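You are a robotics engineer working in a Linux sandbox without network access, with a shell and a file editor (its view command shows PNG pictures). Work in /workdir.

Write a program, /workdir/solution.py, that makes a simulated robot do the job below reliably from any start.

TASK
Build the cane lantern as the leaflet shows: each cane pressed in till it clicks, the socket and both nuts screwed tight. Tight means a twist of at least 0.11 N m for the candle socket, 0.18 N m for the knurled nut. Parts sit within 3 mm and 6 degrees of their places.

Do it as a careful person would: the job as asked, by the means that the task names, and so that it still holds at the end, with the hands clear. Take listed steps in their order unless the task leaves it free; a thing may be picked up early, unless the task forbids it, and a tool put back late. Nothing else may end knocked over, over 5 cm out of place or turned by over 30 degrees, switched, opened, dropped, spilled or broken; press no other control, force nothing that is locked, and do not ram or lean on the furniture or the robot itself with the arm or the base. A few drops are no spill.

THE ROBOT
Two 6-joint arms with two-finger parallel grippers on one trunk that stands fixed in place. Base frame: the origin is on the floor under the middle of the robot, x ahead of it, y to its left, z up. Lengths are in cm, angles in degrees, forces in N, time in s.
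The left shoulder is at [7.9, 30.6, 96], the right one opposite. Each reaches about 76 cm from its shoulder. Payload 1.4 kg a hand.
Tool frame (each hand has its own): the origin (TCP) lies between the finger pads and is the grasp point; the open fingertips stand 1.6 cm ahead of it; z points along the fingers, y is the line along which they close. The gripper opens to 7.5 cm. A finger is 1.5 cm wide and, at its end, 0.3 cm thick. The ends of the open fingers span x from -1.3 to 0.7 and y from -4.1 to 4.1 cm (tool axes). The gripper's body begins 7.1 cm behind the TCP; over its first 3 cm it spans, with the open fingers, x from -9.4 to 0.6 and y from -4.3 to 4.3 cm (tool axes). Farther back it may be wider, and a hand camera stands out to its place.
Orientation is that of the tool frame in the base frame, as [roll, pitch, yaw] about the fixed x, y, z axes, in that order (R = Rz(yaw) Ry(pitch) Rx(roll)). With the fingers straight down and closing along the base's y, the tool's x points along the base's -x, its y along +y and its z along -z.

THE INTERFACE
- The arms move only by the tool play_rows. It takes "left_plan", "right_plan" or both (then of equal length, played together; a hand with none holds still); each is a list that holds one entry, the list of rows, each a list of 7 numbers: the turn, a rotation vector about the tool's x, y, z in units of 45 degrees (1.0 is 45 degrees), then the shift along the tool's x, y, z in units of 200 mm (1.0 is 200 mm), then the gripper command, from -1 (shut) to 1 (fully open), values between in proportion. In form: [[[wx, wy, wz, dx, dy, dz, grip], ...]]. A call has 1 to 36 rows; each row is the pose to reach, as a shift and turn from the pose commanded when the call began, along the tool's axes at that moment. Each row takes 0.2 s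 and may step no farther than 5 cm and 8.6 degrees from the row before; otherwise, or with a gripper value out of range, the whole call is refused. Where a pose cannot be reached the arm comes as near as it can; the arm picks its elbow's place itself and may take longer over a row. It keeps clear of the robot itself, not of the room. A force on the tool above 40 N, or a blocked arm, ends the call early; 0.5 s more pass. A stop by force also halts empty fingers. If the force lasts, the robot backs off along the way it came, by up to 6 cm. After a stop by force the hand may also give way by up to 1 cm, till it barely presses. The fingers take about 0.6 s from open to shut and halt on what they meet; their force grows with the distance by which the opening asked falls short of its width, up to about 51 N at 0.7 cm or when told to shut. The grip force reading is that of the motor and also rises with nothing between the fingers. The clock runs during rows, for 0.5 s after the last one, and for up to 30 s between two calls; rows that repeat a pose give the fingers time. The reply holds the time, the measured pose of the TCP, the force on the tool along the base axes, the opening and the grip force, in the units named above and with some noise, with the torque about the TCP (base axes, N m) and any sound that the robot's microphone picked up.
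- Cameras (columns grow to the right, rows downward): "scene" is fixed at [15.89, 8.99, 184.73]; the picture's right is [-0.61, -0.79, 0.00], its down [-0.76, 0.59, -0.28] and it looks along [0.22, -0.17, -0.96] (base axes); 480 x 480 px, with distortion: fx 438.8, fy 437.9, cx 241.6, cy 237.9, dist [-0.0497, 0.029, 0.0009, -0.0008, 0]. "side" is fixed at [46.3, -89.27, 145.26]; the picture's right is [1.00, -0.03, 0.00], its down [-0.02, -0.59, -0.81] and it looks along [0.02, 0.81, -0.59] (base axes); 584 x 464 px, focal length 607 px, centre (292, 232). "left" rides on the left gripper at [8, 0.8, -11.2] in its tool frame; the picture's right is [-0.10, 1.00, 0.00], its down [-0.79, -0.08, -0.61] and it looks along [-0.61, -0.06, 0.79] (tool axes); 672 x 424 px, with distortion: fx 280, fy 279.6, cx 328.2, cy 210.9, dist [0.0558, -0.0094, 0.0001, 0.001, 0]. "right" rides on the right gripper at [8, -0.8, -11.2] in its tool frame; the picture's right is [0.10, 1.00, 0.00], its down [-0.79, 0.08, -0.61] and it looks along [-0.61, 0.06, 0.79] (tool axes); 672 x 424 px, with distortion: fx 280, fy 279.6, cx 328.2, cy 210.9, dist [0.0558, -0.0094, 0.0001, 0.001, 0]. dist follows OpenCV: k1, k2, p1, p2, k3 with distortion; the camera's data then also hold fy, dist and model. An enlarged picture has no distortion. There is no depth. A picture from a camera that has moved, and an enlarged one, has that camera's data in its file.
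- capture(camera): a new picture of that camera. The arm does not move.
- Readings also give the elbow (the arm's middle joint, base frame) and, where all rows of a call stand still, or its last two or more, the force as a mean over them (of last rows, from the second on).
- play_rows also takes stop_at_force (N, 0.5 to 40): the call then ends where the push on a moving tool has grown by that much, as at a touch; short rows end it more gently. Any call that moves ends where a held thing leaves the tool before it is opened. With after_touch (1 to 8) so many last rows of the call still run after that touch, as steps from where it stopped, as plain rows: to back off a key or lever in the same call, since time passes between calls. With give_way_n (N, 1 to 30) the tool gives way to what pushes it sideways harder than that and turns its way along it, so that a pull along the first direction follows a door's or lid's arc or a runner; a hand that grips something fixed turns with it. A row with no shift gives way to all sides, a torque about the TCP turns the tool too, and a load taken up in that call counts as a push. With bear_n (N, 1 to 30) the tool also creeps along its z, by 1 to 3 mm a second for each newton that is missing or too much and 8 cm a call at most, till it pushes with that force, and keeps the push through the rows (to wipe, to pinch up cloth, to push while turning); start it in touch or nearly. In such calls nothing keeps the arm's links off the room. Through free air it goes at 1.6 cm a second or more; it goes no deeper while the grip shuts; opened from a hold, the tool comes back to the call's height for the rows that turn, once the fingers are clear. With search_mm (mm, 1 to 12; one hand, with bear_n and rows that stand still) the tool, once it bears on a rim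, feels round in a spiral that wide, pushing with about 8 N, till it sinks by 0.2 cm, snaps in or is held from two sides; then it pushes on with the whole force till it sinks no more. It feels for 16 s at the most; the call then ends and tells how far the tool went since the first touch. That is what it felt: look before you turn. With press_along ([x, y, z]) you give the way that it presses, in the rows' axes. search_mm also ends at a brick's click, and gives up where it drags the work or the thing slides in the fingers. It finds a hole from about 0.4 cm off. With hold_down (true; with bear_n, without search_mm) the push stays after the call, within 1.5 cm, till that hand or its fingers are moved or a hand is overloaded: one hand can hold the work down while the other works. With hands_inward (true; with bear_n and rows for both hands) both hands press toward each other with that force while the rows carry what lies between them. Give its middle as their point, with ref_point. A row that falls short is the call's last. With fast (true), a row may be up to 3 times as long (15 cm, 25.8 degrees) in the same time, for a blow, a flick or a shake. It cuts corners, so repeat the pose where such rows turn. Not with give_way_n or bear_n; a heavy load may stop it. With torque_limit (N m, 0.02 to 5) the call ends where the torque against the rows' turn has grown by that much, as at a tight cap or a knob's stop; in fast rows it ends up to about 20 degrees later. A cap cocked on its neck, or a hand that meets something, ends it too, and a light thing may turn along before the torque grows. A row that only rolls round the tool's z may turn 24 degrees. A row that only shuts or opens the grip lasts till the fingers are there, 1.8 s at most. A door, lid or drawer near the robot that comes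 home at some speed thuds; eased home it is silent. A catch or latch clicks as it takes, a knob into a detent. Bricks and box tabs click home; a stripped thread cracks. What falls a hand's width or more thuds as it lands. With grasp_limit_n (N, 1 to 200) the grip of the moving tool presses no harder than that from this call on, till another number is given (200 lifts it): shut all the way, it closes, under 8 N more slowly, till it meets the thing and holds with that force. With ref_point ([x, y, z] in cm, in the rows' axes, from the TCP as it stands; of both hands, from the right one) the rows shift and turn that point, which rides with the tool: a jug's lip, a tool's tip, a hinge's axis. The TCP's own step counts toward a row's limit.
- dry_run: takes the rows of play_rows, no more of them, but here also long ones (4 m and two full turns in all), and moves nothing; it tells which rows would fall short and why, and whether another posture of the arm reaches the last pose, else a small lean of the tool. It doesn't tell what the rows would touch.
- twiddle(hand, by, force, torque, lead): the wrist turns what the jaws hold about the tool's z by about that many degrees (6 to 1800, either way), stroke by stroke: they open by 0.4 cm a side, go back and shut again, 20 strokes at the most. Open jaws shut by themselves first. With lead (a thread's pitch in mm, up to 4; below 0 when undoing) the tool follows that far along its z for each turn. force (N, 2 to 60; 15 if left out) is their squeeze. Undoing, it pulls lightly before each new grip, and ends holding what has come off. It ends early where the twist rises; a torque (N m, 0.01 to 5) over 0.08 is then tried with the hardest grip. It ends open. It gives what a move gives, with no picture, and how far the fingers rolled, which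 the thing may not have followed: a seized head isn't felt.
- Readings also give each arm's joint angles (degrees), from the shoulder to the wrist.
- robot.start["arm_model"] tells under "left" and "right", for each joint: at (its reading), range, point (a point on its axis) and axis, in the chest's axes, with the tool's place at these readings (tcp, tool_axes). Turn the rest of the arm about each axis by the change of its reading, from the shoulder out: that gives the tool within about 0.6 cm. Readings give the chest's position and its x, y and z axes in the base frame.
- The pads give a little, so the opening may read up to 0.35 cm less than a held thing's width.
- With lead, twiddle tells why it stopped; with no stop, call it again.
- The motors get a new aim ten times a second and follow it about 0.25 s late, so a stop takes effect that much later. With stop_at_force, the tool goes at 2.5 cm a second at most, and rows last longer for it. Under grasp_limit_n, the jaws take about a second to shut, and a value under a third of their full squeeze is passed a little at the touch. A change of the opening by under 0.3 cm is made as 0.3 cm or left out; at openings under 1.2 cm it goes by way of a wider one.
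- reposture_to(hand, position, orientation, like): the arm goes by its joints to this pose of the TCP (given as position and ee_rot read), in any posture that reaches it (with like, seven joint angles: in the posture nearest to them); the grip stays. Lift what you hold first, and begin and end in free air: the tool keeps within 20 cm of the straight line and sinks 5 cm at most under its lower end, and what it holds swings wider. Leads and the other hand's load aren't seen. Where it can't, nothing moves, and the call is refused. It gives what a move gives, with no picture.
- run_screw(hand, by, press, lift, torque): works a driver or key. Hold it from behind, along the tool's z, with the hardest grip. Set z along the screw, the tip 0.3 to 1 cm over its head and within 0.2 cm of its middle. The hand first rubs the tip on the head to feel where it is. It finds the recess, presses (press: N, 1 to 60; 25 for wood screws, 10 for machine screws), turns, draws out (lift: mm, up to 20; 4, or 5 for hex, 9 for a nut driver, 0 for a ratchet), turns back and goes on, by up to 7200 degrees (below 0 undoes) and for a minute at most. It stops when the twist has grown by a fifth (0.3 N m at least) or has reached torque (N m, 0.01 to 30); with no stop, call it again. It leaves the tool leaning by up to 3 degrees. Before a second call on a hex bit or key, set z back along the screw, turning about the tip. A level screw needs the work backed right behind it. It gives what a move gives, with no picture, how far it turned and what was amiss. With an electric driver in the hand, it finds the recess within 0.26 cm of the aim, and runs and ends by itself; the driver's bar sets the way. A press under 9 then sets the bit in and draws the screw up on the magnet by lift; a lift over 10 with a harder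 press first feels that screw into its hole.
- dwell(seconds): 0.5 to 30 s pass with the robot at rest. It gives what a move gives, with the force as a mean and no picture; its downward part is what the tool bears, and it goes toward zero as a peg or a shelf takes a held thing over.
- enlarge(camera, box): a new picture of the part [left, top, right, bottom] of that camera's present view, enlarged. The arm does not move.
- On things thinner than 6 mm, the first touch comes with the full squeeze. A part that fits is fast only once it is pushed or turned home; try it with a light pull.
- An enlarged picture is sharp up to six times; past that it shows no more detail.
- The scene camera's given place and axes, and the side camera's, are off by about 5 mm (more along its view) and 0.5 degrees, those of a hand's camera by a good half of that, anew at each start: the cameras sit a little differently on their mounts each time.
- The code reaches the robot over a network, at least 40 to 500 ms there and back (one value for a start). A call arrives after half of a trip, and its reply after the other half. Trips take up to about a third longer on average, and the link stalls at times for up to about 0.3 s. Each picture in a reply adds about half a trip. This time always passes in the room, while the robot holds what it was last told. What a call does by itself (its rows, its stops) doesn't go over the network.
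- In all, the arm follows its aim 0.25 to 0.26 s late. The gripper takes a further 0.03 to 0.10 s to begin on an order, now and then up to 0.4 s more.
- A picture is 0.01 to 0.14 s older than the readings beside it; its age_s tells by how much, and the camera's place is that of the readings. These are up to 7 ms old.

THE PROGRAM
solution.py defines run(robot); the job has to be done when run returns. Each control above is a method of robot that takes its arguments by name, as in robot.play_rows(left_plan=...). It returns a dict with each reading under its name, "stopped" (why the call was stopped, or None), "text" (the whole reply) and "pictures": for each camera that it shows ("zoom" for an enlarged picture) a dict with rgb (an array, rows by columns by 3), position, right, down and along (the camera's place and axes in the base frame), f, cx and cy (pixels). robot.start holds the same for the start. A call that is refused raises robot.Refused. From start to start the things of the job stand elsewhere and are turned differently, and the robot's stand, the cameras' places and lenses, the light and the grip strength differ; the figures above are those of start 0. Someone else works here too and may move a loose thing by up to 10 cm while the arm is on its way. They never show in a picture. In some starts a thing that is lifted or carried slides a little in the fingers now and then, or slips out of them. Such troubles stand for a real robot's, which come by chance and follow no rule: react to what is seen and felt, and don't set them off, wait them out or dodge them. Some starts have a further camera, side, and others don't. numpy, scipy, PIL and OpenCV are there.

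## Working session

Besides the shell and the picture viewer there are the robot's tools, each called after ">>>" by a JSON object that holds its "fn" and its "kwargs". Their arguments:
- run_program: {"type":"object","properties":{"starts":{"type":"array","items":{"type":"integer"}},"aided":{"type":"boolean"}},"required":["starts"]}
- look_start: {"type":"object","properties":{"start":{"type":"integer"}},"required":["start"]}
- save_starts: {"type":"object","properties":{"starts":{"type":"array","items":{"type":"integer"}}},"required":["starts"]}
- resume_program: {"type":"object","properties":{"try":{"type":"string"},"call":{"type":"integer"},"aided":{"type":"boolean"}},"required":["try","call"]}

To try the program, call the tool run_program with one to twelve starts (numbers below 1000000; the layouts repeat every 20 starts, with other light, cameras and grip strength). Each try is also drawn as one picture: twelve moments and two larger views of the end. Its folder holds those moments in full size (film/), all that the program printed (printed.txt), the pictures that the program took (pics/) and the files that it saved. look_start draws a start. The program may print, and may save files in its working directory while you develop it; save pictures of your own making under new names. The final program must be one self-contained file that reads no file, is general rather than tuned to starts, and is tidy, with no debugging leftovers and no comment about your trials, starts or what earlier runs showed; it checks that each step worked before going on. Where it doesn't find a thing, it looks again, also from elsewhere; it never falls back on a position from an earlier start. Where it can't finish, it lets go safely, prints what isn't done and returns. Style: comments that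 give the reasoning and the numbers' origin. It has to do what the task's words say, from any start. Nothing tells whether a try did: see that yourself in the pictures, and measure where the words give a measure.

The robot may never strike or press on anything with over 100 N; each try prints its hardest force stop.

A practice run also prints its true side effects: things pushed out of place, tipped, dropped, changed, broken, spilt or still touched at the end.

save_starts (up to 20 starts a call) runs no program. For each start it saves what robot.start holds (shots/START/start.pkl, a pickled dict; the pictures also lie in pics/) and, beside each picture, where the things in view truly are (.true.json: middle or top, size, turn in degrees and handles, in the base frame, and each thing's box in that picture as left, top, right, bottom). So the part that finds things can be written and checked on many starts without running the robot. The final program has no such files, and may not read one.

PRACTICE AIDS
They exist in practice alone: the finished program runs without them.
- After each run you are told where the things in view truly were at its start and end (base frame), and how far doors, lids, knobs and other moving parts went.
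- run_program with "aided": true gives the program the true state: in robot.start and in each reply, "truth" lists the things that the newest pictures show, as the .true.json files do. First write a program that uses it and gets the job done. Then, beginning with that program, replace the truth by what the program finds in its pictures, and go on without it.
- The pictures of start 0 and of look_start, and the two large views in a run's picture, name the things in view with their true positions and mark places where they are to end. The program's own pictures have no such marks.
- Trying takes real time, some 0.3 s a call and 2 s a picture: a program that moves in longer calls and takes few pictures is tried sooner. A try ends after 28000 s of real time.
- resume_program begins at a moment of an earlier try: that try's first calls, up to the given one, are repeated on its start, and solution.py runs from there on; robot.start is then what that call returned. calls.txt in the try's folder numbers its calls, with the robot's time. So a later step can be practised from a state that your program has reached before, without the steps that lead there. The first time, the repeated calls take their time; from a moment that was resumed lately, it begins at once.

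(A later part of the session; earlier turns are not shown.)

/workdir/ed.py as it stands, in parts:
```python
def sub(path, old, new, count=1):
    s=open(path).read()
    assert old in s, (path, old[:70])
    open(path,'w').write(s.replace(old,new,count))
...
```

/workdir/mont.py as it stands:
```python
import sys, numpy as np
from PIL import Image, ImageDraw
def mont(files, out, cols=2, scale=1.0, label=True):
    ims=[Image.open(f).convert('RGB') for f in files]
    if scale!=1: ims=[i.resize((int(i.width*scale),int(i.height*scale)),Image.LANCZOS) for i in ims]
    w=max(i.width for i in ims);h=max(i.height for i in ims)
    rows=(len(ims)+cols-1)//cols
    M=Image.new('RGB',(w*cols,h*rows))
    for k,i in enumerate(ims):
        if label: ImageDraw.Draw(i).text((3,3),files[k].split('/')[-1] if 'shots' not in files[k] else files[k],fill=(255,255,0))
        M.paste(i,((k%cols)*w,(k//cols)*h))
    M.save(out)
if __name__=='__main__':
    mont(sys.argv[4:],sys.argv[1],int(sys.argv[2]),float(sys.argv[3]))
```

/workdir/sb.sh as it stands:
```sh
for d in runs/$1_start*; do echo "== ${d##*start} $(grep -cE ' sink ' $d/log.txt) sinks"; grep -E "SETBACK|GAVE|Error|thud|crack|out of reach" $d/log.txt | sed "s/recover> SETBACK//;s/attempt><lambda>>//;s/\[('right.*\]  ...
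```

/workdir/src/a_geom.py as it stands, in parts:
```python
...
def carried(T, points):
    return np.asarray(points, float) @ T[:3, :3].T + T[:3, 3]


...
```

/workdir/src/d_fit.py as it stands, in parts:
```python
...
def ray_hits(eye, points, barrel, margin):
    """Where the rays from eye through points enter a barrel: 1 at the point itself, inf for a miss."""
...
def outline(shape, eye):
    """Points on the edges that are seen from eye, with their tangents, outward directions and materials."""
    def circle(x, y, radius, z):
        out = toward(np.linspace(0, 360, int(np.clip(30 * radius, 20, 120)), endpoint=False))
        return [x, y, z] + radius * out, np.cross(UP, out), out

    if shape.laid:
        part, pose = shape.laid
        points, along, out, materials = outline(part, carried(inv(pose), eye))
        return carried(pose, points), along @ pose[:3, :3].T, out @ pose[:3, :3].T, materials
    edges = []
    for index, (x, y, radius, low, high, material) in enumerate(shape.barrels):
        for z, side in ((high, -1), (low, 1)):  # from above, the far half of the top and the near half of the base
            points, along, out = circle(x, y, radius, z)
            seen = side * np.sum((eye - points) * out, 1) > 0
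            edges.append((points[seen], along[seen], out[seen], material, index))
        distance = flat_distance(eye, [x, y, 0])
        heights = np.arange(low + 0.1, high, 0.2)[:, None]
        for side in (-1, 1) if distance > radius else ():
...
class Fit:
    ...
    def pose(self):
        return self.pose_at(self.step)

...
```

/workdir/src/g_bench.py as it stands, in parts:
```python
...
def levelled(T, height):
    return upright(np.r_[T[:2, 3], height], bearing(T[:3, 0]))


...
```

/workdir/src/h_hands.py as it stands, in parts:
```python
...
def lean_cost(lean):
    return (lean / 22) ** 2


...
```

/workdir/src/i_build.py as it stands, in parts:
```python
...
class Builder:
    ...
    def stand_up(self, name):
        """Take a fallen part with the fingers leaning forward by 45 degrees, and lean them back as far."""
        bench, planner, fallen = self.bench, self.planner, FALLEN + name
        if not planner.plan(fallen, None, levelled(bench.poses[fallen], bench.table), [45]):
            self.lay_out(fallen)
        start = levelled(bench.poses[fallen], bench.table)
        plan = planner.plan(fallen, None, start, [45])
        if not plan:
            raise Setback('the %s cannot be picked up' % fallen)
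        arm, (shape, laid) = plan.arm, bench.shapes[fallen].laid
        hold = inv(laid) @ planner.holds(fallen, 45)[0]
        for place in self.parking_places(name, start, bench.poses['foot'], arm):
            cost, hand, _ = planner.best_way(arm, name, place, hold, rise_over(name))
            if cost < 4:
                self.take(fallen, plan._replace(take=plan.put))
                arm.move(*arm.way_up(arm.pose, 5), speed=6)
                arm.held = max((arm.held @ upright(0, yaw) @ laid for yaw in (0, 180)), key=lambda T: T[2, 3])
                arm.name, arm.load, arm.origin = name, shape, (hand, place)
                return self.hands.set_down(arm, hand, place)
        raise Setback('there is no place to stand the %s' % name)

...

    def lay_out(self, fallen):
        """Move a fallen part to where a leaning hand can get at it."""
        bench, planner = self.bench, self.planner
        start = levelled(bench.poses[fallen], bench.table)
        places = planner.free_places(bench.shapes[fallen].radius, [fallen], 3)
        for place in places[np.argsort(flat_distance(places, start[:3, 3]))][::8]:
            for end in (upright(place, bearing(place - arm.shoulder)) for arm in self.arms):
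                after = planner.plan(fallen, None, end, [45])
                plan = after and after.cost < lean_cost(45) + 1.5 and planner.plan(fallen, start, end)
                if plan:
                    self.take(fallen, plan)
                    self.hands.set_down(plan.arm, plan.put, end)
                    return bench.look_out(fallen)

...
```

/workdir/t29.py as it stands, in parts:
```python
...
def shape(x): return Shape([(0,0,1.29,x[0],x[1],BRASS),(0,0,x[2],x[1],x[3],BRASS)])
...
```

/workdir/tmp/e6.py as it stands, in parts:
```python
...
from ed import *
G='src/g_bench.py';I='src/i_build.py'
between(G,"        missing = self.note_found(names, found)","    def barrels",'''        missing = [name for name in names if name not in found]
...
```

```bash
cd /workdir; L=runs/039_start66/log.txt; n=$(grep -n "^\[448 " $L|head -1|cut -d: -f1); sed -n "$((n-3)),$((n+12))p" $L|cut -c1-200; L=runs/039_start62/log.txt; n=$(grep -n "^\[469 " $L|head -1|cut -d: -f1); sed -n "$((n-1)),$((n+10))p" $L|cut -c1-200; python3 mont.py tmp/m.png 4 0.6 $(ls runs/039_start66/f0448* | tail -1) $(ls runs/039_start66/f0453* | head -1) $(ls runs/039_start62/f0469* | tail -1) $(ls runs/039_start62/f0474* | head -1); ls -la --time-style=full-iso runs/039_start62/ | sort -k6,7 | awk '{print $7,$9}' | sed -n '2p;$p'
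```

```text
[445 863s]    fit f0445_113.jpg r0.5 sup 0.01 n 98 step [ 0.04 -0.11  0.01  0.   -0.   -0.  ]
[446 863s]   TRUTH foot [42.1, 11.4] z74.0 y134.0 t0; candle [46.0, -14.2] z74.0 y-165.0 t0; glass [39.0, -43.7] z74.0 y-145.0 t0; ring [61.6, 15.4] z74.0 y76.0 t0; socket [39.0, -3.7] z74.0 y-86.0 t0
[446 863s]   found {'fallen-cane 13': (46.5, -20.9)}
[448 870s]    fit f0448_114.jpg r4.3 sup 0.90 n 98 step [-0.03 -0.29  0.09  0.   -0.01  2.97]
[448 870s]   spot fallen-cane 13 [ 46.78 -20.95  74.06] yaw 93.0 tilt 0.0 TRUE [45.8, -21.1] z[73.9, 75.0] yaw 2.0 tilt 90
[448 870s]   seek cane 13 -> fallen-cane 13
[448 870s] stand_up> cane 13
[448 870s] approach> left fallen-cane 13 [ 46.63 -18.04  75.83] heading -87 lean 45
[453 889s]    fit f0453_115.jpg r4.3 sup 0.14 n 98 step [-1.67  0.16  0.1  -0.    0.01 -0.37]
[453 889s]    fit f0453_116.jpg r4.3 sup 0.00 n 98 step [ 0.02  0.67  0.   -0.   -0.   -0.1 ]
[453 889s]    fit f0453_117.jpg r4.3 sup 0.00 n 98 step [ 0.   -0.11 -0.    0.    0.   -0.04]
[453 889s] recover> SETBACK Lost('the fallen-cane 13 is not where it was') [('right', None, 2.24, None), ('left', None, 2.55, None)] attempt>recover>stand_up>take>approach>spot>best_fit>
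[463 897s]   scene_views
[464 897s]   TRUTH foot [42.1, 11.4] z74.0 y134.0 t0; candle [46.0, -14.2] z74.0 y-165.0 t0; glass [39.0, -43.7] z74.0 y-145.0 t0; ring [61.6, 15.4] z74.0 y76.0 t0; socket [39.0, -3.7] z74.0 y-86.0 t0
[464 897s]   found {'cane 13': (45.6, -17.0)}
[466 908s]    fit f0466_118.jpg r0.5 sup 0.15 n 98 step [ 0.98 -1.27  0.01 -0.01 -0.02 -0.  ]
[467 816s]   found {'fallen-cane 12': (42.1, -22.0)}
[469 824s]    fit f0469_140.jpg r4.3 sup 0.86 n 98 step [-0.01 -0.81 -0.12  0.   -0.01 -1.77]
[469 824s]   spot fallen-cane 12 [ 42.91 -21.97  74.07] yaw 88.2 tilt 0.0 TRUE [41.9, -23.1] z[73.9, 75.0] yaw -3.0 tilt 90
[469 824s]   seek cane 12 -> fallen-cane 12
[469 824s] stand_up> cane 12
[469 824s] approach> left fallen-cane 12 [ 43.   -19.06  76.04] heading -92 lean 45
[474 840s]    fit f0474_141.jpg r4.3 sup 0.05 n 98 step [-1.14  1.01  0.15 -0.    0.01 -0.31]
[474 840s]    fit f0474_142.jpg r4.3 sup 0.05 n 98 step [-1.08 -0.16  0.13  0.    0.01 -0.06]
[474 840s]    fit f0474_143.jpg r4.3 sup 0.00 n 98 step [-0.    0.04  0.   -0.    0.    0.01]
[474 840s] recover> SETBACK Lost('the fallen-cane 12 is not where it was') [('right', None, 2.24, None), ('left', None, 2.62, None)] attempt>recover>stand_up>take>approach>spot>best_fit>
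[484 848s]   scene_views
[485 848s]   TRUTH foot [39.2, -3.2] z74.0 y58.0 t0; candle [47.2, -39.2] z74.0 y-145.0 t0; glass [77.6, -25.2] z74.0 y21.0 t0; ring [38.2, 21.6] z74.0 y-14.0 t0; socket [50.3, -12.6] z74.0 y-38.0 t0;
00:00:00.000000000 calls.txt
06:11:47.708917198 .
```

View /workdir/tmp/m.png

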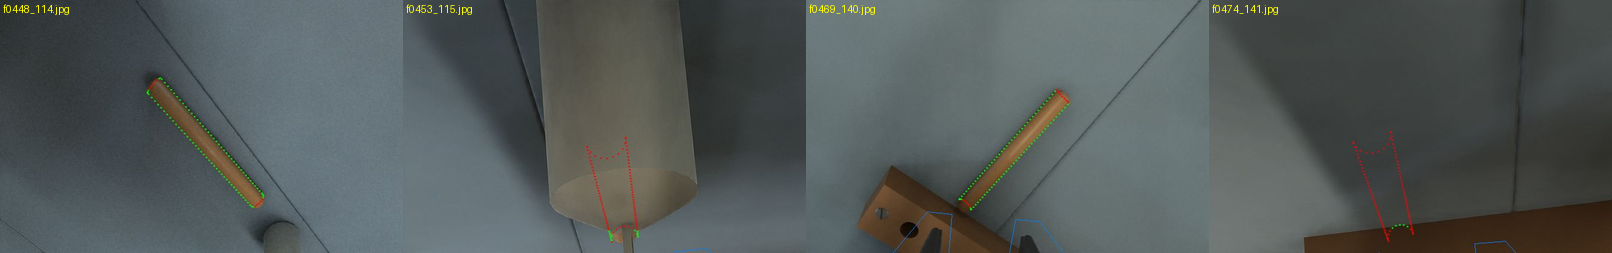

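```bash
cd /workdir; ls runs | grep -E "^03[12]" | tr '\n' ' '; python3 - <<'E'
from ed import sub
sub('src/d_fit.py','''        return carried(pose, points), along @ pose[:3, :3].T, out @ pose[:3, :3].T, materials
''','''        points, seen = carried(pose, points), np.ones(len(points), bool)
        for screen in shape.screens:
            seen &= ray_hits(eye, points, screen, 0.1) > 0.96
        return points[seen], along[seen] @ pose[:3, :3].T, out[seen] @ pose[:3, :3].T, materials[seen]
''')
sub('src/i_build.py','''        if not planner.plan(fallen, None, levelled(bench.poses[fallen], bench.table), [45]):
            self.lay_out(fallen)
''','''        if not self.lies_handy(fallen, levelled(bench.poses[fallen], bench.table)):
            self.lay_out(fallen)
''')
sub('src/i_build.py','''                after = planner.plan(fallen, None, end, [45])
                plan = after and after.cost < lean_cost(45) + 1.5 and planner.plan(fallen, start, end)
''','''                plan = self.lies_handy(fallen, end) and planner.plan(fallen, start, end)
''')
sub('src/i_build.py','''    def lay_out(self, fallen):''','''    def lies_handy(self, fallen, pose):
        plan = self.planner.plan(fallen, None, pose, [45])
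        return plan and plan.cost < lean_cost(45) + 1.5

    def lay_out(self, fallen):''')
E
cp -r src tmp/src_040; bash mk.sh x11.py
```

```text
031_start21 031_start22 031_start23 031_start24 031_start25 031_start26 031_start27 031_start28 031_start29 031_start34 031_start36 031_start38 032_start30 032_start31 032_start32 032_start33 032_start35 032_start37 032_start39 032_start42 032_start43 032_start54 032_start56 032_start58 2210 solution.py
```

>>> {"fn": "run_program", "kwargs": {"starts": [81,83,95,97,99,84,85,87,88,89,90,92], "aided": true}}

```text
start 81: the program ran to its end; ended at 2270 s after 1381 calls; force stops 0; side effects: none; picture: runs/040_start81/film.png
truly, at the start (base frame, cm): lantern foot middle [51.3, -3.6, 79.0], turned -24.0 degrees; short candle middle [57.0, -22.1, 75.9], turned 54.0 degrees; lantern glass middle [67.4, -5.3, 77.8], turned 1.0 degrees; lantern ring middle [45.5, 20.4, 74.7], turned -178.0 degrees; candle socket middle [34.7, -16.7, 75.5], turned -163.0 degrees; lantern cane middle [39.5, 33.0, 78.7], turned -90.0 degrees; lantern cane middle [43.3, 33.0, 78.7], turned -90.0 degrees; lantern cane middle [47.1, 33.0, 78.7], turned -90.0 degrees; lantern cane middle [50.9, 33.0, 78.7], turned -90.0 degrees; lantern cane middle [54.7, 33.0, 78.7], turned -90.0 degrees; lantern cane middle [58.5, 33.0, 78.7], turned -90.0 degrees; lantern cane middle [39.5, -29.0, 78.7], turned -90.0 degrees; lantern cane middle [43.3, -29.0, 78.7], turned -90.0 degrees; lantern cane middle [47.1, -29.0, 78.7], turned -90.0 degrees; lantern cane middle [50.9, -29.0, 78.7], turned -90.0 degrees; lantern cane middle [54.7, -29.0, 78.7], turned -90.0 degrees
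truly, at the end (base frame, cm): lantern foot middle [39.7, -2.9, 79.0], turned 47.0 degrees; short candle middle [39.7, -2.9, 79.2], turned 72.0 degrees; lantern glass middle [39.8, -2.9, 79.6], turned 25.0 degrees; lantern ring middle [39.7, -2.9, 82.3], turned 149.0 degrees; candle socket middle [39.7, -2.9, 77.3], turned -123.0 degrees; lantern cane middle [33.9, -5.1, 78.7], turned 138.0 degrees; lantern cane middle [41.6, 3.0, 78.7], turned -178.0 degrees; lantern cane middle [33.5, -2.4, 78.7], turned 129.0 degrees; lantern cane middle [38.9, 3.2, 78.7], turned -165.0 degrees; lantern cane middle [34.4, 0.2, 78.7], turned -118.0 degrees; lantern cane middle [36.3, 2.2, 78.7], turned -154.0 degrees; lantern cane middle [45.5, -0.7, 78.7], turned 171.0 degrees; lantern cane middle [45.9, -3.4, 78.7], turned 159.0 degrees; lantern cane middle [45.1, -6.1, 78.7], turned -97.0 degrees; lantern cane middle [43.2, -8.1, 78.7], turned -101.0 degrees; lantern cane middle [40.6, -9.1, 78.7], turned -119.0 degrees
ALL DONE

start 83: the program ran to its end; ended at 2395 s after 1351 calls; force stops 0; side effects: none; picture: runs/040_start83/film.png
truly, at the start (base frame, cm): lantern foot middle [50.3, -11.6, 79.0], turned -107.0 degrees; short candle middle [28.7, -7.9, 75.9], turned 103.0 degrees; lantern glass middle [48.3, -30.0, 77.8], turned 99.0 degrees; lantern ring middle [44.7, 10.2, 74.7], turned -81.0 degrees; candle socket middle [30.9, -22.6, 75.5], turned -147.0 degrees; lantern cane middle [34.5, 23.0, 78.7], turned -90.0 degrees; lantern cane middle [38.3, 23.0, 78.7], turned -90.0 degrees; lantern cane middle [42.1, 23.0, 78.7], turned -90.0 degrees; lantern cane middle [45.9, 23.0, 78.7], turned -90.0 degrees; lantern cane middle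 [49.7, 23.0, 78.7], turned -90.0 degrees; lantern cane middle [53.5, 23.0, 78.7], turned -90.0 degrees; lantern cane middle [34.5, -39.0, 78.7], turned -90.0 degrees; lantern cane middle [38.3, -39.0, 78.7], turned -90.0 degrees; lantern cane middle [42.1, -39.0, 78.7], turned -90.0 degrees; lantern cane middle [45.9, -39.0, 78.7], turned -90.0 degrees; lantern cane middle [49.7, -39.0, 78.7], turned -90.0 degrees
truly, at the end (base frame, cm): lantern foot middle [36.1, 5.8, 79.0], turned -1.0 degrees; short candle middle [36.1, 5.8, 79.2], turned 109.0 degrees; lantern glass middle [36.2, 5.8, 79.6], turned 144.0 degrees; lantern ring middle [36.1, 5.8, 82.3], turned -156.0 degrees; candle socket middle [36.1, 5.8, 77.3], turned -52.0 degrees; lantern cane middle [41.7, 8.4, 78.7], turned 36.0 degrees; lantern cane middle [40.1, 10.6, 78.7], turned -62.0 degrees; lantern cane middle [37.6, 11.8, 78.7], turned -74.0 degrees; lantern cane middle [34.9, 11.9, 78.7], turned -61.0 degrees; lantern cane middle [32.3, 10.8, 78.7], turned -151.0 degrees; lantern cane middle [30.6, 8.6, 78.7], turned -95.0 degrees; lantern cane middle [41.6, 3.0, 78.7], turned -91.0 degrees; lantern cane middle [39.9, 0.9, 78.7], turned 6.0 degrees; lantern cane middle [37.3, -0.2, 78.7], turned 13.0 degrees; lantern cane middle [30.5, 3.3, 78.7], turned -77.0 degrees; lantern cane middle [34.6, -0.2, 78.7], turned 131.0 degrees
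ALL DONE

start 95: the program ran to its end; ended at 2403 s after 1308 calls; force stops 0; side effects: none; picture: runs/040_start95/film.png
truly, at the start (base frame, cm): lantern foot middle [45.6, 2.1, 79.0], turned -86.0 degrees; short candle middle [57.8, -1.1, 75.9], turned -176.0 degrees; lantern glass middle [63.0, -8.2, 77.8], turned 113.0 degrees; lantern ring middle [44.0, 20.0, 74.7], turned -90.0 degrees; candle socket middle [54.0, -18.3, 75.5], turned 49.0 degrees; lantern cane middle [39.5, 33.0, 78.7], turned -90.0 degrees; lantern cane middle [43.3, 33.0, 78.7], turned -90.0 degrees; lantern cane middle [47.1, 33.0, 78.7], turned -90.0 degrees; lantern cane middle [50.9, 33.0, 78.7], turned -90.0 degrees; lantern cane middle [54.7, 33.0, 78.7], turned -90.0 degrees; lantern cane middle [58.5, 33.0, 78.7], turned -90.0 degrees; lantern cane middle [39.5, -29.0, 78.7], turned -90.0 degrees; lantern cane middle [43.3, -29.0, 78.7], turned -90.0 degrees; lantern cane middle [47.1, -29.0, 78.7], turned -90.0 degrees; lantern cane middle [50.9, -29.0, 78.7], turned -90.0 degrees; lantern cane middle [54.7, -29.0, 78.7], turned -90.0 degrees
truly, at the end (base frame, cm): lantern foot middle [40.5, -7.7, 79.0], turned 13.0 degrees; short candle middle [40.5, -7.8, 79.2], turned 169.0 degrees; lantern glass middle [40.5, -7.7, 79.6], turned 135.0 degrees; lantern ring middle [40.5, -7.8, 82.3], turned -116.0 degrees; candle socket middle [40.5, -7.7, 77.3], turned 165.0 degrees; lantern cane middle [45.3, -3.8, 78.7], turned 164.0 degrees; lantern cane middle [43.2, -2.1, 78.7], turned 164.0 degrees; lantern cane middle [40.5, -1.5, 78.7], turned 172.0 degrees; lantern cane middle [34.5, -6.4, 78.7], turned -99.0 degrees; lantern cane middle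 [37.8, -2.2, 78.7], turned 60.0 degrees; lantern cane middle [35.6, -3.9, 78.7], turned 133.0 degrees; lantern cane middle [46.6, -9.1, 78.7], turned 148.0 degrees; lantern cane middle [45.4, -11.6, 78.7], turned -83.0 degrees; lantern cane middle [43.3, -13.3, 78.7], turned -129.0 degrees; lantern cane middle [40.6, -13.9, 78.7], turned -121.0 degrees; lantern cane middle [37.9, -13.3, 78.7], turned -144.0 degrees
ALL DONE

start 97: the program ran to its end; ended at 2384 s after 1413 calls; force stops 0; side effects: none; picture: runs/040_start97/film.png
truly, at the start (base frame, cm): lantern foot middle [47.9, 1.2, 79.0], turned -99.0 degrees; short candle middle [71.7, 7.4, 75.9], turned -56.0 degrees; lantern glass middle [51.4, -17.5, 77.8], turned 70.0 degrees; lantern ring middle [42.4, 20.7, 74.7], turned -84.0 degrees; candle socket middle [37.6, -14.4, 75.5], turned -128.0 degrees; lantern cane middle [39.5, 33.0, 78.7], turned -90.0 degrees; lantern cane middle [43.3, 33.0, 78.7], turned -90.0 degrees; lantern cane middle [47.1, 33.0, 78.7], turned -90.0 degrees; lantern cane middle [50.9, 33.0, 78.7], turned -90.0 degrees; lantern cane middle [54.7, 33.0, 78.7], turned -90.0 degrees; lantern cane middle [58.5, 33.0, 78.7], turned -90.0 degrees; lantern cane middle [39.5, -29.0, 78.7], turned -90.0 degrees; lantern cane middle [43.3, -29.0, 78.7], turned -90.0 degrees; lantern cane middle [47.1, -29.0, 78.7], turned -90.0 degrees; lantern cane middle [50.9, -29.0, 78.7], turned -90.0 degrees; lantern cane middle [54.7, -29.0, 78.7], turned -90.0 degrees
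truly, at the end (base frame, cm): lantern foot middle [42.3, 2.9, 79.0], turned -90.0 degrees; short candle middle [42.3, 2.9, 79.2], turned -101.0 degrees; lantern glass middle [42.3, 2.9, 79.6], turned 101.0 degrees; lantern ring middle [42.3, 2.9, 82.3], turned -116.0 degrees; candle socket middle [42.3, 2.9, 77.3], turned -37.0 degrees; lantern cane middle [47.1, -1.0, 78.7], turned -158.0 degrees; lantern cane middle [48.3, 1.5, 78.7], turned 172.0 degrees; lantern cane middle [45.0, -2.7, 78.7], turned -135.0 degrees; lantern cane middle [48.4, 4.3, 78.7], turned -147.0 degrees; lantern cane middle [47.2, 6.8, 78.7], turned 153.0 degrees; lantern cane middle [45.0, 8.5, 78.7], turned -120.0 degrees; lantern cane middle [39.6, 8.5, 78.7], turned -108.0 degrees; lantern cane middle [37.5, 6.8, 78.7], turned -87.0 degrees; lantern cane middle [36.3, 4.3, 78.7], turned -105.0 degrees; lantern cane middle [36.3, 1.6, 78.7], turned -75.0 degrees; lantern cane middle [39.6, -2.7, 78.7], turned -8.0 degrees
ALL DONE

start 99: the program ran to its end; ended at 2323 s after 1394 calls; force stops 0; side effects: none; picture: runs/040_start99/film.png
truly, at the start (base frame, cm): lantern foot middle [51.1, 8.8, 79.0], turned -160.0 degrees; short candle middle [27.4, -24.3, 75.9], turned 18.0 degrees; lantern glass middle [28.4, 17.9, 77.8], turned 21.0 degrees; lantern ring middle [36.7, 30.9, 74.7], turned -89.0 degrees; candle socket middle [56.8, -13.8, 75.5], turned 115.0 degrees; lantern cane middle [29.5, 43.0, 78.7], turned -90.0 degrees; lantern cane middle [33.3, 43.0, 78.7], turned -90.0 degrees; lantern cane middle [37.1, 43.0, 78.7], turned -90.0 degrees; lantern cane middle [40.9, 43.0, 78.7], turned -90.0 degrees; lantern cane middle [44.7, 43.0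, 78.7], turned -90.0 degrees; lantern cane middle [48.5, 43.0, 78.7], turned -90.0 degrees; lantern cane middle [29.5, -19.0, 78.7], turned -90.0 degrees; lantern cane middle [33.3, -19.0, 78.7], turned -90.0 degrees; lantern cane middle [37.1, -19.0, 78.7], turned -90.0 degrees; lantern cane middle [40.9, -19.0, 78.7], turned -90.0 degrees; lantern cane middle [44.7, -19.0, 78.7], turned -90.0 degrees
truly, at the end (base frame, cm): lantern foot middle [35.7, 4.7, 79.0], turned -180.0 degrees; short candle middle [35.7, 4.7, 79.2], turned 79.0 degrees; lantern glass middle [35.8, 4.7, 79.6], turned 7.0 degrees; lantern ring middle [35.7, 4.7, 82.3], turned -154.0 degrees; candle socket middle [35.7, 4.7, 77.3], turned -147.0 degrees; lantern cane middle [41.3, 7.5, 78.7], turned -81.0 degrees; lantern cane middle [39.6, 9.6, 78.7], turned 173.0 degrees; lantern cane middle [37.1, 10.8, 78.7], turned 173.0 degrees; lantern cane middle [34.3, 10.8, 78.7], turned -150.0 degrees; lantern cane middle [30.1, 7.4, 78.7], turned -116.0 degrees; lantern cane middle [31.8, 9.6, 78.7], turned -171.0 degrees; lantern cane middle [41.3, 2.1, 78.7], turned 161.0 degrees; lantern cane middle [39.6, -0.1, 78.7], turned -90.0 degrees; lantern cane middle [37.2, -1.3, 78.7], turned -113.0 degrees; lantern cane middle [34.4, -1.3, 78.7], turned -116.0 degrees; lantern cane middle [30.2, 2.0, 78.7], turned 165.0 degrees
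ALL DONE

start 84: the program ran to its end; ended at 278 s after 125 calls; force stops 5, the hardest at 40 N; side effects: none; picture: runs/040_start84/film.png
truly, at the start (base frame, cm): lantern foot middle [50.5, 5.4, 79.0], turned 34.0 degrees; short candle middle [34.5, 9.2, 75.9], turned 40.0 degrees; lantern glass middle [60.1, -29.7, 77.8], turned -117.0 degrees; lantern ring middle [38.1, 28.1, 74.7], turned -70.0 degrees; candle socket middle [36.6, -29.2, 75.5], turned -47.0 degrees; lantern cane middle [34.5, 43.0, 78.7], turned -90.0 degrees; lantern cane middle [38.3, 43.0, 78.7], turned -90.0 degrees; lantern cane middle [42.1, 43.0, 78.7], turned -90.0 degrees; lantern cane middle [45.9, 43.0, 78.7], turned -90.0 degrees; lantern cane middle [49.7, 43.0, 78.7], turned -90.0 degrees; lantern cane middle [53.5, 43.0, 78.7], turned -90.0 degrees; lantern cane middle [34.5, -19.0, 78.7], turned -90.0 degrees; lantern cane middle [38.3, -19.0, 78.7], turned -90.0 degrees; lantern cane middle [42.1, -19.0, 78.7], turned -90.0 degrees; lantern cane middle [45.9, -19.0, 78.7], turned -90.0 degrees; lantern cane middle [49.7, -19.0, 78.7], turned -90.0 degrees
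truly, at the end (base frame, cm): lantern foot middle [50.5, 5.4, 79.0], turned 34.0 degrees; short candle middle [34.5, 9.2, 75.9], turned 40.0 degrees; lantern glass middle [60.1, -29.7, 77.8], turned -117.0 degrees; lantern ring middle [38.1, 28.1, 74.7], turned -70.0 degrees; candle socket middle [36.6, -29.2, 75.5], turned -47.0 degrees; lantern cane middle [34.5, 43.0, 78.7], turned -90.0 degrees; lantern cane middle [38.3, 43.0, 78.7], turned -90.0 degrees; lantern cane middle [42.1, 43.0, 78.7], turned -90.0 degrees; lantern cane middle [45.9, 43.0, 78.7], turned -90.0 degrees; lantern cane middle [49.7, 43.0, 78.7], turned -90.0 degrees; lantern cane middle [53.5, 43.0, 78.7], turned -90.0 degrees; lantern cane middle [34.5, -19.0, 78.7], turned -90.0 degrees; lantern cane middle [38.3, -19.0, 78.7], turned -90.0 degrees; lantern cane middle [42.1, -19.0, 78.7], turned -90.0 degrees; lantern cane middle [45.9, -19.0, 78.7], turned -90.0 degrees; lantern cane middle [49.7, -19.0, 78.7], turned -90.0 degrees
GAVE UP 1 standing the foot ready the hand does not follow

start 85: the program ran to its end; ended at 2507 s after 1470 calls; force stops 0; side effects: none; picture: runs/040_start85/film.png
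truly, at the start (base frame, cm): lantern foot middle [52.9, 0.9, 79.0], turned -93.0 degrees; short candle middle [58.4, -22.6, 75.9], turned 48.0 degrees; lantern glass middle [48.3, -12.7, 77.8], turned -12.0 degrees; lantern ring middle [42.7, 20.9, 74.7], turned -84.0 degrees; candle socket middle [37.7, 5.9, 75.5], turned -76.0 degrees; lantern cane middle [39.5, 33.0, 78.7], turned -90.0 degrees; lantern cane middle [43.3, 33.0, 78.7], turned -90.0 degrees; lantern cane middle [47.1, 33.0, 78.7], turned -90.0 degrees; lantern cane middle [50.9, 33.0, 78.7], turned -90.0 degrees; lantern cane middle [54.7, 33.0, 78.7], turned -90.0 degrees; lantern cane middle [58.5, 33.0, 78.7], turned -90.0 degrees; lantern cane middle [39.5, -29.0, 78.7], turned -90.0 degrees; lantern cane middle [43.3, -29.0, 78.7], turned -90.0 degrees; lantern cane middle [47.1, -29.0, 78.7], turned -90.0 degrees; lantern cane middle [50.9, -29.0, 78.7], turned -90.0 degrees; lantern cane middle [54.7, -29.0, 78.7], turned -90.0 degrees
truly, at the end (base frame, cm): lantern foot middle [39.5, -7.3, 79.0], turned -163.0 degrees; short candle middle [39.6, -7.3, 79.2], turned 80.0 degrees; lantern glass middle [39.5, -7.3, 79.6], turned 0.0 degrees; lantern ring middle [39.5, -7.3, 82.3], turned -112.0 degrees; candle socket middle [39.5, -7.3, 77.3], turned -82.0 degrees; lantern cane middle [44.1, -3.1, 78.7], turned 167.0 degrees; lantern cane middle [41.9, -1.6, 78.7], turned 166.0 degrees; lantern cane middle [39.1, -1.1, 78.7], turned 168.0 degrees; lantern cane middle [33.4, -6.3, 78.7], turned -156.0 degrees; lantern cane middle [34.4, -3.8, 78.7], turned -122.0 degrees; lantern cane middle [36.5, -1.9, 78.7], turned -58.0 degrees; lantern cane middle [45.7, -8.3, 78.7], turned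 151.0 degrees; lantern cane middle [44.6, -10.8, 78.7], turned -96.0 degrees; lantern cane middle [42.6, -12.7, 78.7], turned -127.0 degrees; lantern cane middle [39.9, -13.5, 78.7], turned -103.0 degrees; lantern cane middle [37.2, -13.1, 78.7], turned -142.0 degrees
ALL DONE

start 87: the program ran to its end; ended at 2527 s after 1554 calls; force stops 0; side effects: none; picture: runs/040_start87/film.png
truly, at the start (base frame, cm): lantern foot middle [63.1, -4.2, 79.0], turned -84.0 degrees; short candle middle [41.3, -10.5, 75.9], turned 122.0 degrees; lantern glass middle [41.7, -28.8, 77.8], turned -131.0 degrees; lantern ring middle [47.8, 28.5, 74.7], turned -60.0 degrees; candle socket middle [39.7, 2.5, 75.5], turned -81.0 degrees; lantern cane middle [39.5, 43.0, 78.7], turned -90.0 degrees; lantern cane middle [43.3, 43.0, 78.7], turned -90.0 degrees; lantern cane middle [47.1, 43.0, 78.7], turned -90.0 degrees; lantern cane middle [50.9, 43.0, 78.7], turned -90.0 degrees; lantern cane middle [54.7, 43.0, 78.7], turned -90.0 degrees; lantern cane middle [58.5, 43.0, 78.7], turned -90.0 degrees; lantern cane middle [39.5, -19.0, 78.7], turned -90.0 degrees; lantern cane middle [43.3, -19.0, 78.7], turned -90.0 degrees; lantern cane middle [47.1, -19.0, 78.7], turned -90.0 degrees; lantern cane middle [50.9, -19.0, 78.7], turned -90.0 degrees; lantern cane middle [54.7, -19.0, 78.7], turned -90.0 degrees
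truly, at the end (base frame, cm): lantern foot middle [39.2, 1.5, 79.0], turned -91.0 degrees; short candle middle [39.2, 1.5, 79.2], turned 121.0 degrees; lantern glass middle [39.3, 1.5, 79.6], turned -88.0 degrees; lantern ring middle [39.2, 1.5, 82.3], turned -92.0 degrees; candle socket middle [39.2, 1.5, 77.3], turned -22.0 degrees; lantern cane middle [44.0, -2.5, 78.7], turned 134.0 degrees; lantern cane middle [41.8, -4.2, 78.7], turned -171.0 degrees; lantern cane middle [45.2, -0.1, 78.7], turned 168.0 degrees; lantern cane middle [45.3, 2.7, 78.7], turned -75.0 degrees; lantern cane middle [44.1, 5.2, 78.7], turned 151.0 degrees; lantern cane middle [42.0, 7.0, 78.7], turned -129.0 degrees; lantern cane middle [36.7, 7.1, 78.7], turned 6.0 degrees; lantern cane middle [34.5, 5.5, 78.7], turned -81.0 degrees; lantern cane middle [33.2, 3.0, 78.7], turned -77.0 degrees; lantern cane middle [33.1, 0.2, 78.7], turned -67.0 degrees; lantern cane middle [36.4, -4.0, 78.7], turned 140.0 degrees
ALL DONE

start 88: the program ran to its end; ended at 716 s after 393 calls; force stops 0; side effects: none; picture: runs/040_start88/film.png
truly, at the start (base frame, cm): lantern foot middle [47.6, -6.7, 79.0], turned 90.0 degrees; short candle middle [44.2, -23.9, 75.9], turned 68.0 degrees; lantern glass middle [62.5, -21.3, 77.8], turned 66.0 degrees; lantern ring middle [41.6, 14.9, 74.7], turned -77.0 degrees; candle socket middle [36.9, -23.8, 75.5], turned 134.0 degrees; lantern cane middle [39.5, 28.0, 78.7], turned -90.0 degrees; lantern cane middle [43.3, 28.0, 78.7], turned -90.0 degrees; lantern cane middle [47.1, 28.0, 78.7], turned -90.0 degrees; lantern cane middle [50.9, 28.0, 78.7], turned -90.0 degrees; lantern cane middle [54.7, 28.0, 78.7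], turned -90.0 degrees; lantern cane middle [58.5, 28.0, 78.7], turned -90.0 degrees; lantern cane middle [39.5, -34.0, 78.7], turned -90.0 degrees; lantern cane middle [43.3, -34.0, 78.7], turned -90.0 degrees; lantern cane middle [47.1, -34.0, 78.7], turned -90.0 degrees; lantern cane middle [50.9, -34.0, 78.7], turned -90.0 degrees; lantern cane middle [54.7, -34.0, 78.7], turned -90.0 degrees
truly, at the end (base frame, cm): lantern foot middle [39.9, -8.6, 79.0], turned 46.0 degrees; short candle middle [39.9, -8.6, 79.2], turned 97.0 degrees; lantern glass middle [62.5, -21.3, 77.8], turned 66.0 degrees; lantern ring middle [41.6, 14.9, 74.7], turned -77.0 degrees; candle socket middle [39.9, -8.6, 77.3], turned 112.0 degrees; lantern cane middle [39.5, 28.0, 78.7], turned -90.0 degrees; lantern cane middle [43.3, 28.0, 78.7], turned -90.0 degrees; lantern cane middle [47.1, 28.0, 78.7], turned -90.0 degrees; lantern cane middle [50.9, 28.0, 78.7], turned -90.0 degrees; lantern cane middle [54.7, 28.0, 78.7], turned -90.0 degrees; lantern cane middle [58.5, 28.0, 78.7], turned -90.0 degrees; lantern cane middle [39.5, -34.0, 78.7], turned -90.0 degrees; lantern cane middle [43.3, -34.0, 78.7], turned -90.0 degrees; lantern cane middle [47.1, -34.0, 78.7], turned -90.0 degrees; lantern cane middle [50.9, -34.0, 78.7], turned -90.0 degrees; lantern cane middle [54.7, -34.0, 78.7], turned -90.0 degrees
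GAVE UP 5 the glass the hand does not follow

start 89: the program ran to its end; ended at 2222 s after 1291 calls; force stops 0; side effects: none; picture: runs/040_start89/film.png
truly, at the start (base frame, cm): lantern foot middle [49.0, -5.1, 79.0], turned -78.0 degrees; short candle middle [41.1, -25.1, 75.9], turned -176.0 degrees; lantern glass middle [64.1, 2.7, 77.8], turned -30.0 degrees; lantern ring middle [43.0, 15.0, 74.7], turned -90.0 degrees; candle socket middle [54.3, -20.6, 75.5], turned -34.0 degrees; lantern cane middle [39.5, 28.0, 78.7], turned -90.0 degrees; lantern cane middle [43.3, 28.0, 78.7], turned -90.0 degrees; lantern cane middle [47.1, 28.0, 78.7], turned -90.0 degrees; lantern cane middle [50.9, 28.0, 78.7], turned -90.0 degrees; lantern cane middle [54.7, 28.0, 78.7], turned -90.0 degrees; lantern cane middle [58.5, 28.0, 78.7], turned -90.0 degrees; lantern cane middle [39.5, -34.0, 78.7], turned -90.0 degrees; lantern cane middle [43.3, -34.0, 78.7], turned -90.0 degrees; lantern cane middle [47.1, -34.0, 78.7], turned -90.0 degrees; lantern cane middle [50.9, -34.0, 78.7], turned -90.0 degrees; lantern cane middle [54.7, -34.0, 78.7], turned -90.0 degrees
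truly, at the end (base frame, cm): lantern foot middle [39.4, -3.8, 79.0], turned -102.0 degrees; short candle middle [39.4, -3.8, 79.2], turned -167.0 degrees; lantern glass middle [39.4, -3.8, 79.6], turned -59.0 degrees; lantern ring middle [39.3, -3.8, 82.3], turned -180.0 degrees; candle socket middle [39.4, -3.8, 77.3], turned 18.0 degrees; lantern cane middle [35.5, -8.7, 78.7], turned -117.0 degrees; lantern cane middle [33.8, -6.6, 78.7], turned -102.0 degrees; lantern cane middle [33.2, -3.9, 78.7], turned -91.0 degrees; lantern cane middle [37.9, 2.2, 78.7], turned -169.0 degrees; lantern cane middle [33.7, -1.2, 78.7], turned 18.0 degrees; lantern cane middle [35.4, 1.0, 78.7], turned -139.0 degrees; lantern cane middle [44.9, -1.1, 78.7], turned 30.0 degrees; lantern cane middle [43.2, 1.1, 78.7], turned -12.0 degrees; lantern cane middle [45.6, -3.7, 78.7], turned -60.0 degrees; lantern cane middle [45.0, -6.4, 78.7], turned 21.0 degrees; lantern cane middle [43.3, -8.6, 78.7], turned 15.0 degrees
ALL DONE

start 90: the program ran to its end; ended at 2299 s after 1369 calls; force stops 0; side effects: none; picture: runs/040_start90/film.png
truly, at the start (base frame, cm): lantern foot middle [52.7, -12.8, 79.0], turned -30.0 degrees; short candle middle [67.4, -29.6, 75.9], turned 67.0 degrees; lantern glass middle [61.9, 3.6, 77.8], turned -151.0 degrees; lantern ring middle [42.7, 10.0, 74.7], turned 96.0 degrees; candle socket middle [31.7, -17.9, 75.5], turned 70.0 degrees; lantern cane middle [34.5, 23.0, 78.7], turned -90.0 degrees; lantern cane middle [38.3, 23.0, 78.7], turned -90.0 degrees; lantern cane middle [42.1, 23.0, 78.7], turned -90.0 degrees; lantern cane middle [45.9, 23.0, 78.7], turned -90.0 degrees; lantern cane middle [49.7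, 23.0, 78.7], turned -90.0 degrees; lantern cane middle [53.5, 23.0, 78.7], turned -90.0 degrees; lantern cane middle [34.5, -39.0, 78.7], turned -90.0 degrees; lantern cane middle [38.3, -39.0, 78.7], turned -90.0 degrees; lantern cane middle [42.1, -39.0, 78.7], turned -90.0 degrees; lantern cane middle [45.9, -39.0, 78.7], turned -90.0 degrees; lantern cane middle [49.7, -39.0, 78.7], turned -90.0 degrees
truly, at the end (base frame, cm): lantern foot middle [33.9, -5.3, 79.0], turned 0.0 degrees; short candle middle [34.0, -5.3, 79.2], turned 131.0 degrees; lantern glass middle [33.8, -5.3, 79.6], turned -166.0 degrees; lantern ring middle [34.0, -5.3, 82.3], turned 77.0 degrees; candle socket middle [33.9, -5.3, 77.3], turned 157.0 degrees; lantern cane middle [39.5, -2.6, 78.7], turned 29.0 degrees; lantern cane middle [37.8, -0.5, 78.7], turned -88.0 degrees; lantern cane middle [35.3, 0.7, 78.7], turned -75.0 degrees; lantern cane middle [32.6, 0.7, 78.7], turned -180.0 degrees; lantern cane middle [28.4, -2.6, 78.7], turned 22.0 degrees; lantern cane middle [30.1, -0.5, 78.7], turned -132.0 degrees; lantern cane middle [39.5, -8.0, 78.7], turned -85.0 degrees; lantern cane middle [37.8, -10.2, 78.7], turned 1.0 degrees; lantern cane middle [35.3, -11.4, 78.7], turned 19.0 degrees; lantern cane middle [32.5, -11.4, 78.7], turned -28.0 degrees; lantern cane middle [28.3, -8.0, 78.7], turned -62.0 degrees
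ALL DONE

start 92: the program ran to its end; ended at 2357 s after 1361 calls; force stops 0; side effects: none; picture: runs/040_start92/film.png
truly, at the start (base frame, cm): lantern foot middle [53.4, -2.8, 79.0], turned -178.0 degrees; short candle middle [49.9, -25.8, 75.9], turned 125.0 degrees; lantern glass middle [38.1, -20.3, 77.8], turned -146.0 degrees; lantern ring middle [46.1, 16.3, 74.7], turned -84.0 degrees; candle socket middle [50.1, -18.9, 75.5], turned 53.0 degrees; lantern cane middle [34.5, 28.0, 78.7], turned -90.0 degrees; lantern cane middle [38.3, 28.0, 78.7], turned -90.0 degrees; lantern cane middle [42.1, 28.0, 78.7], turned -90.0 degrees; lantern cane middle [45.9, 28.0, 78.7], turned -90.0 degrees; lantern cane middle [49.7, 28.0, 78.7], turned -90.0 degrees; lantern cane middle [53.5, 28.0, 78.7], turned -90.0 degrees; lantern cane middle [34.5, -34.0, 78.7], turned -90.0 degrees; lantern cane middle [38.3, -34.0, 78.7], turned -90.0 degrees; lantern cane middle [42.1, -34.0, 78.7], turned -90.0 degrees; lantern cane middle [45.9, -34.0, 78.7], turned -90.0 degrees; lantern cane middle [49.7, -34.0, 78.7], turned -90.0 degrees
truly, at the end (base frame, cm): lantern foot middle [34.3, -6.2, 79.0], turned -175.0 degrees; short candle middle [34.2, -6.2, 79.2], turned 154.0 degrees; lantern glass middle [34.2, -6.3, 79.6], turned -126.0 degrees; lantern ring middle [34.2, -6.2, 82.3], turned -98.0 degrees; candle socket middle [34.3, -6.2, 77.3], turned 151.0 degrees; lantern cane middle [39.6, -3.1, 78.7], turned 35.0 degrees; lantern cane middle [37.7, -1.1, 78.7], turned 179.0 degrees; lantern cane middle [35.2, -0.1, 78.7], turned 157.0 degrees; lantern cane middle [28.5, -4.0, 78.7], turned 20.0 degrees; lantern cane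 middle [32.4, -0.3, 78.7], turned -175.0 degrees; lantern cane middle [30.0, -1.7, 78.7], turned -138.0 degrees; lantern cane middle [40.1, -8.4, 78.7], turned -88.0 degrees; lantern cane middle [38.6, -10.7, 78.7], turned 12.0 degrees; lantern cane middle [36.2, -12.1, 78.7], turned 25.0 degrees; lantern cane middle [33.4, -12.4, 78.7], turned -10.0 degrees; lantern cane middle [30.9, -11.4, 78.7], turned 114.0 degrees
ALL DONE
```

```bash
cd /workdir; bash sb.sh 040 4; L=runs/040_start84/log.txt; n=$(grep -n "=== STEP 1" $L|head -1|cut -d: -f1); sed -n "$n,$((n+32))p" $L|cut -c1-260
```

```text
== 81 25 sinks
== 83 24 sinks
[306 586s]  Lost('the foot is not where it was') attempt>fit>lower_into>spot>best_fit>
== 84 0 sinks
[72 144s]    play_rows {'stopped': 'stopped in row 2 (left hand): the force on the tool passed its limit at 40 N (the readings are from after the stop); the commanded pos
[72 144s]  Setback('a move was cut short') attempt>place_foot>take>approach>_move>move>run_rows>
[82 170s]    play_rows {'stopped': 'stopped in row 2 (left hand): the force on the tool passed its limit at 40 N (the readings are from after the stop); the commanded pos
[82 170s]  Setback('a move was cut short') attempt>place_foot>take>approach>_move>move>run_rows>
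== 85 29 sinks
[76 163s]  Lost('the glass is not where it was') attempt>place_foot><genexpr>>shift>take>approach>spot>best_fit>
[893 1448s]  Lost('the foot is not where it was') attempt>fit>lower_into>spot>best_fit>
== 87 42 sinks
[95 187s]  Setback('a move was cut short') attempt>place_foot>set_down>travel>_move>move>run_rows>
[293 526s]  Lost('the candle is not where it was') attempt>fit>fetch>take>approach>spot>best_fit>
== 88 4 sinks
[326 555s]    play_rows {'right hand out of reach, approached as far as the arm can': "row 2 (row 2: the arm can't take that pose from this posture; short by 0.4 cm and 0
[326 555s]  Setback('a move was cut short') attempt>fit>fetch>take>approach>_move>move>run_rows>
[335 577s]  Setback('the hand does not follow') attempt>fit>fetch>take>approach>steer>
[346 603s]  Setback('the hand does not follow') attempt>fit>fetch>take>approach>steer>
== 89 22 sinks
== 90 24 sinks
== 92 21 sinks
== 95 22 sinks
== 97 21 sinks
[1024 1722s]  Lost('the foot is not where it was') attempt>fit_nut>fit>lower_into>spot>best_fit>
[1065 1786s]  Lost('the foot is not where it was') attempt>fit_nut>fit>lower_into>spot>best_fit>
[1106 1852s]  Lost('the foot is not where it was') attempt>fit_nut>fit>lower_into>spot>best_fit>
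== 99 24 sinks
[64 127s] === STEP 1 standing the foot ready
[66 134s]    fit f0066_53.jpg r7.8 sup 0.97 n 516 step [ 0.11  0.08 -0.05 -0.13  0.02  0.24]
[66 134s]   spot foot [49.44  6.86 73.87] yaw 35.6 tilt 0.1 TRUE [50.5, 5.4] z[74.0, 84.0] yaw 34.0 tilt 0
[68 138s]    fit f0068_54.jpg r7.8 sup 0.95 n 516 step [ 0.01  0.01 -0.04 -0.12  0.02 -0.01]
[68 138s]   spot foot [49.44  6.88 73.87] yaw 35.6 tilt 0.1 TRUE [50.5, 5.4] z[74.0, 84.0] yaw 34.0 tilt 0
[68 138s] approach> left foot [44.4   3.26 81.11] heading -54 lean 0
[71 143s]    fit f0071_55.jpg r7.8 sup 0.96 n 399 step [ 0.06 -1.03  0.36  0.03  0.14 -0.17]
[71 143s]   spot foot [50.08  6.07 74.27] yaw 35.5 tilt 0.1 TRUE [50.5, 5.4] z[74.0, 84.0] yaw 34.0 tilt 0
[72 144s]    play_rows {'stopped': 'stopped in row 2 (left hand): the force on the tool passed its limit at 40 N (the readings are from after the stop); the commanded pose is now the measured one', 'left hand out of reach, approached as far as the arm can': 'r
[72 144s] recover> SETBACK Setback('a move was cut short') [('right', None, 7.49, None), ('left', None, 3.24, 'stopped in row 2 (left hand): the force on the tool passed its limit at 40 N (the readings are from after the stop); the commanded pose is now the me
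[73 149s]    play_rows {'stops so far': '1, the hardest at 40 N'}
[74 149s]    fit f0074_56.jpg r7.8 sup 0.15 n 461 step [-1.96  1.9   0.09 -0.03 -0.02 -7.3 ]
[74 149s]    fit f0074_57.jpg r7.8 sup 0.04 n 504 step [-0.25 -0.94 -0.    0.   -0.    0.72]
[74 149s]    fit f0074_58.jpg r7.8 sup 0.01 n 498 step [-0.1   0.09 -0.01  0.   -0.    0.42]
[74 149s]    fit f0074_59.jpg r7.8 sup 0.13 n 492 step [-1.14  2.5  -0.04  0.01 -0.   -1.26]
[74 149s]    fit f0074_60.jpg r7.8 sup 0.12 n 506 step [-1.01  2.3   0.06  0.01  0.01 -0.46]
[74 149s]    fit f0074_61.jpg r7.8 sup 0.11 n 498 step [-1.18  2.17 -0.03  0.01  0.02  2.38]
[74 149s]    fit f0074_62.jpg r7.8 sup 0.11 n 529 step [ 0.02  2.86 -0.05  0.03  0.04 -2.55]
[75 156s]    play_rows {'stops so far': '1, the hardest at 40 N'}
[76 156s]    fit f0076_63.jpg r7.8 sup 0.99 n 471 step [-0.07  0.98  0.01 -0.16  0.08 -0.09]
[76 156s]   spot foot [49.46  6.83 73.92] yaw 35.4 tilt 0.2 TRUE [50.5, 5.4] z[74.0, 84.0] yaw 34.0 tilt 0
[77 163s]    play_rows {'stops so far': '1, the hardest at 40 N'}
[78 163s]    fit f0078_64.jpg r7.8 sup 0.96 n 514 step [-0.04  0.05 -0.05 -0.1   0.05  0.22]
[78 163s]   spot foot [49.4   6.84 73.87] yaw 35.6 tilt 0.1 TRUE [50.5, 5.4] z[74.0, 84.0] yaw 34.0 tilt 0
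[78 163s] approach> left foot [44.36  3.24 81.11] heading -54 lean 0
[79 168s]    play_rows {'stops so far': '1, the hardest at 40 N'}
[80 169s]    play_rows {'stops so far': '1, the hardest at 40 N'}
[81 169s]    fit f0081_65.jpg r7.8 sup 0.94 n 379 step [ 0.11 -0.99  0.35  0.01  0.14 -0.11]
[81 169s]   spot foot [50.07  6.1  74.26] yaw 35.5 tilt 0.1 TRUE [50.5, 5.4] z[74.0, 84.0] yaw 34.0 tilt 0
[82 170s]    play_rows {'stopped': 'stopped in row 2 (left hand): the force on the tool passed its limit at 40 N (the readings are from after the stop); the commanded pose is now the measured one', 'left hand out of reach, approached as far as the arm can': 'r
[82 170s] recover> SETBACK Setback('a move was cut short') [('right', None, 7.49, None), ('left', None, 3.24, 'stopped in row 2 (left hand): the force on the tool passed its limit at 40 N (the readings are from after the stop); the commanded pose is now the me
[83 174s]    play_rows {'stops so far': '2, the hardest at 40 N'}
[84 174s]    fit f0084_66.jpg r7.8 sup 0.47 n 510 step [-1.09  3.2  -1.02  0.05  0.02  1.02]
```

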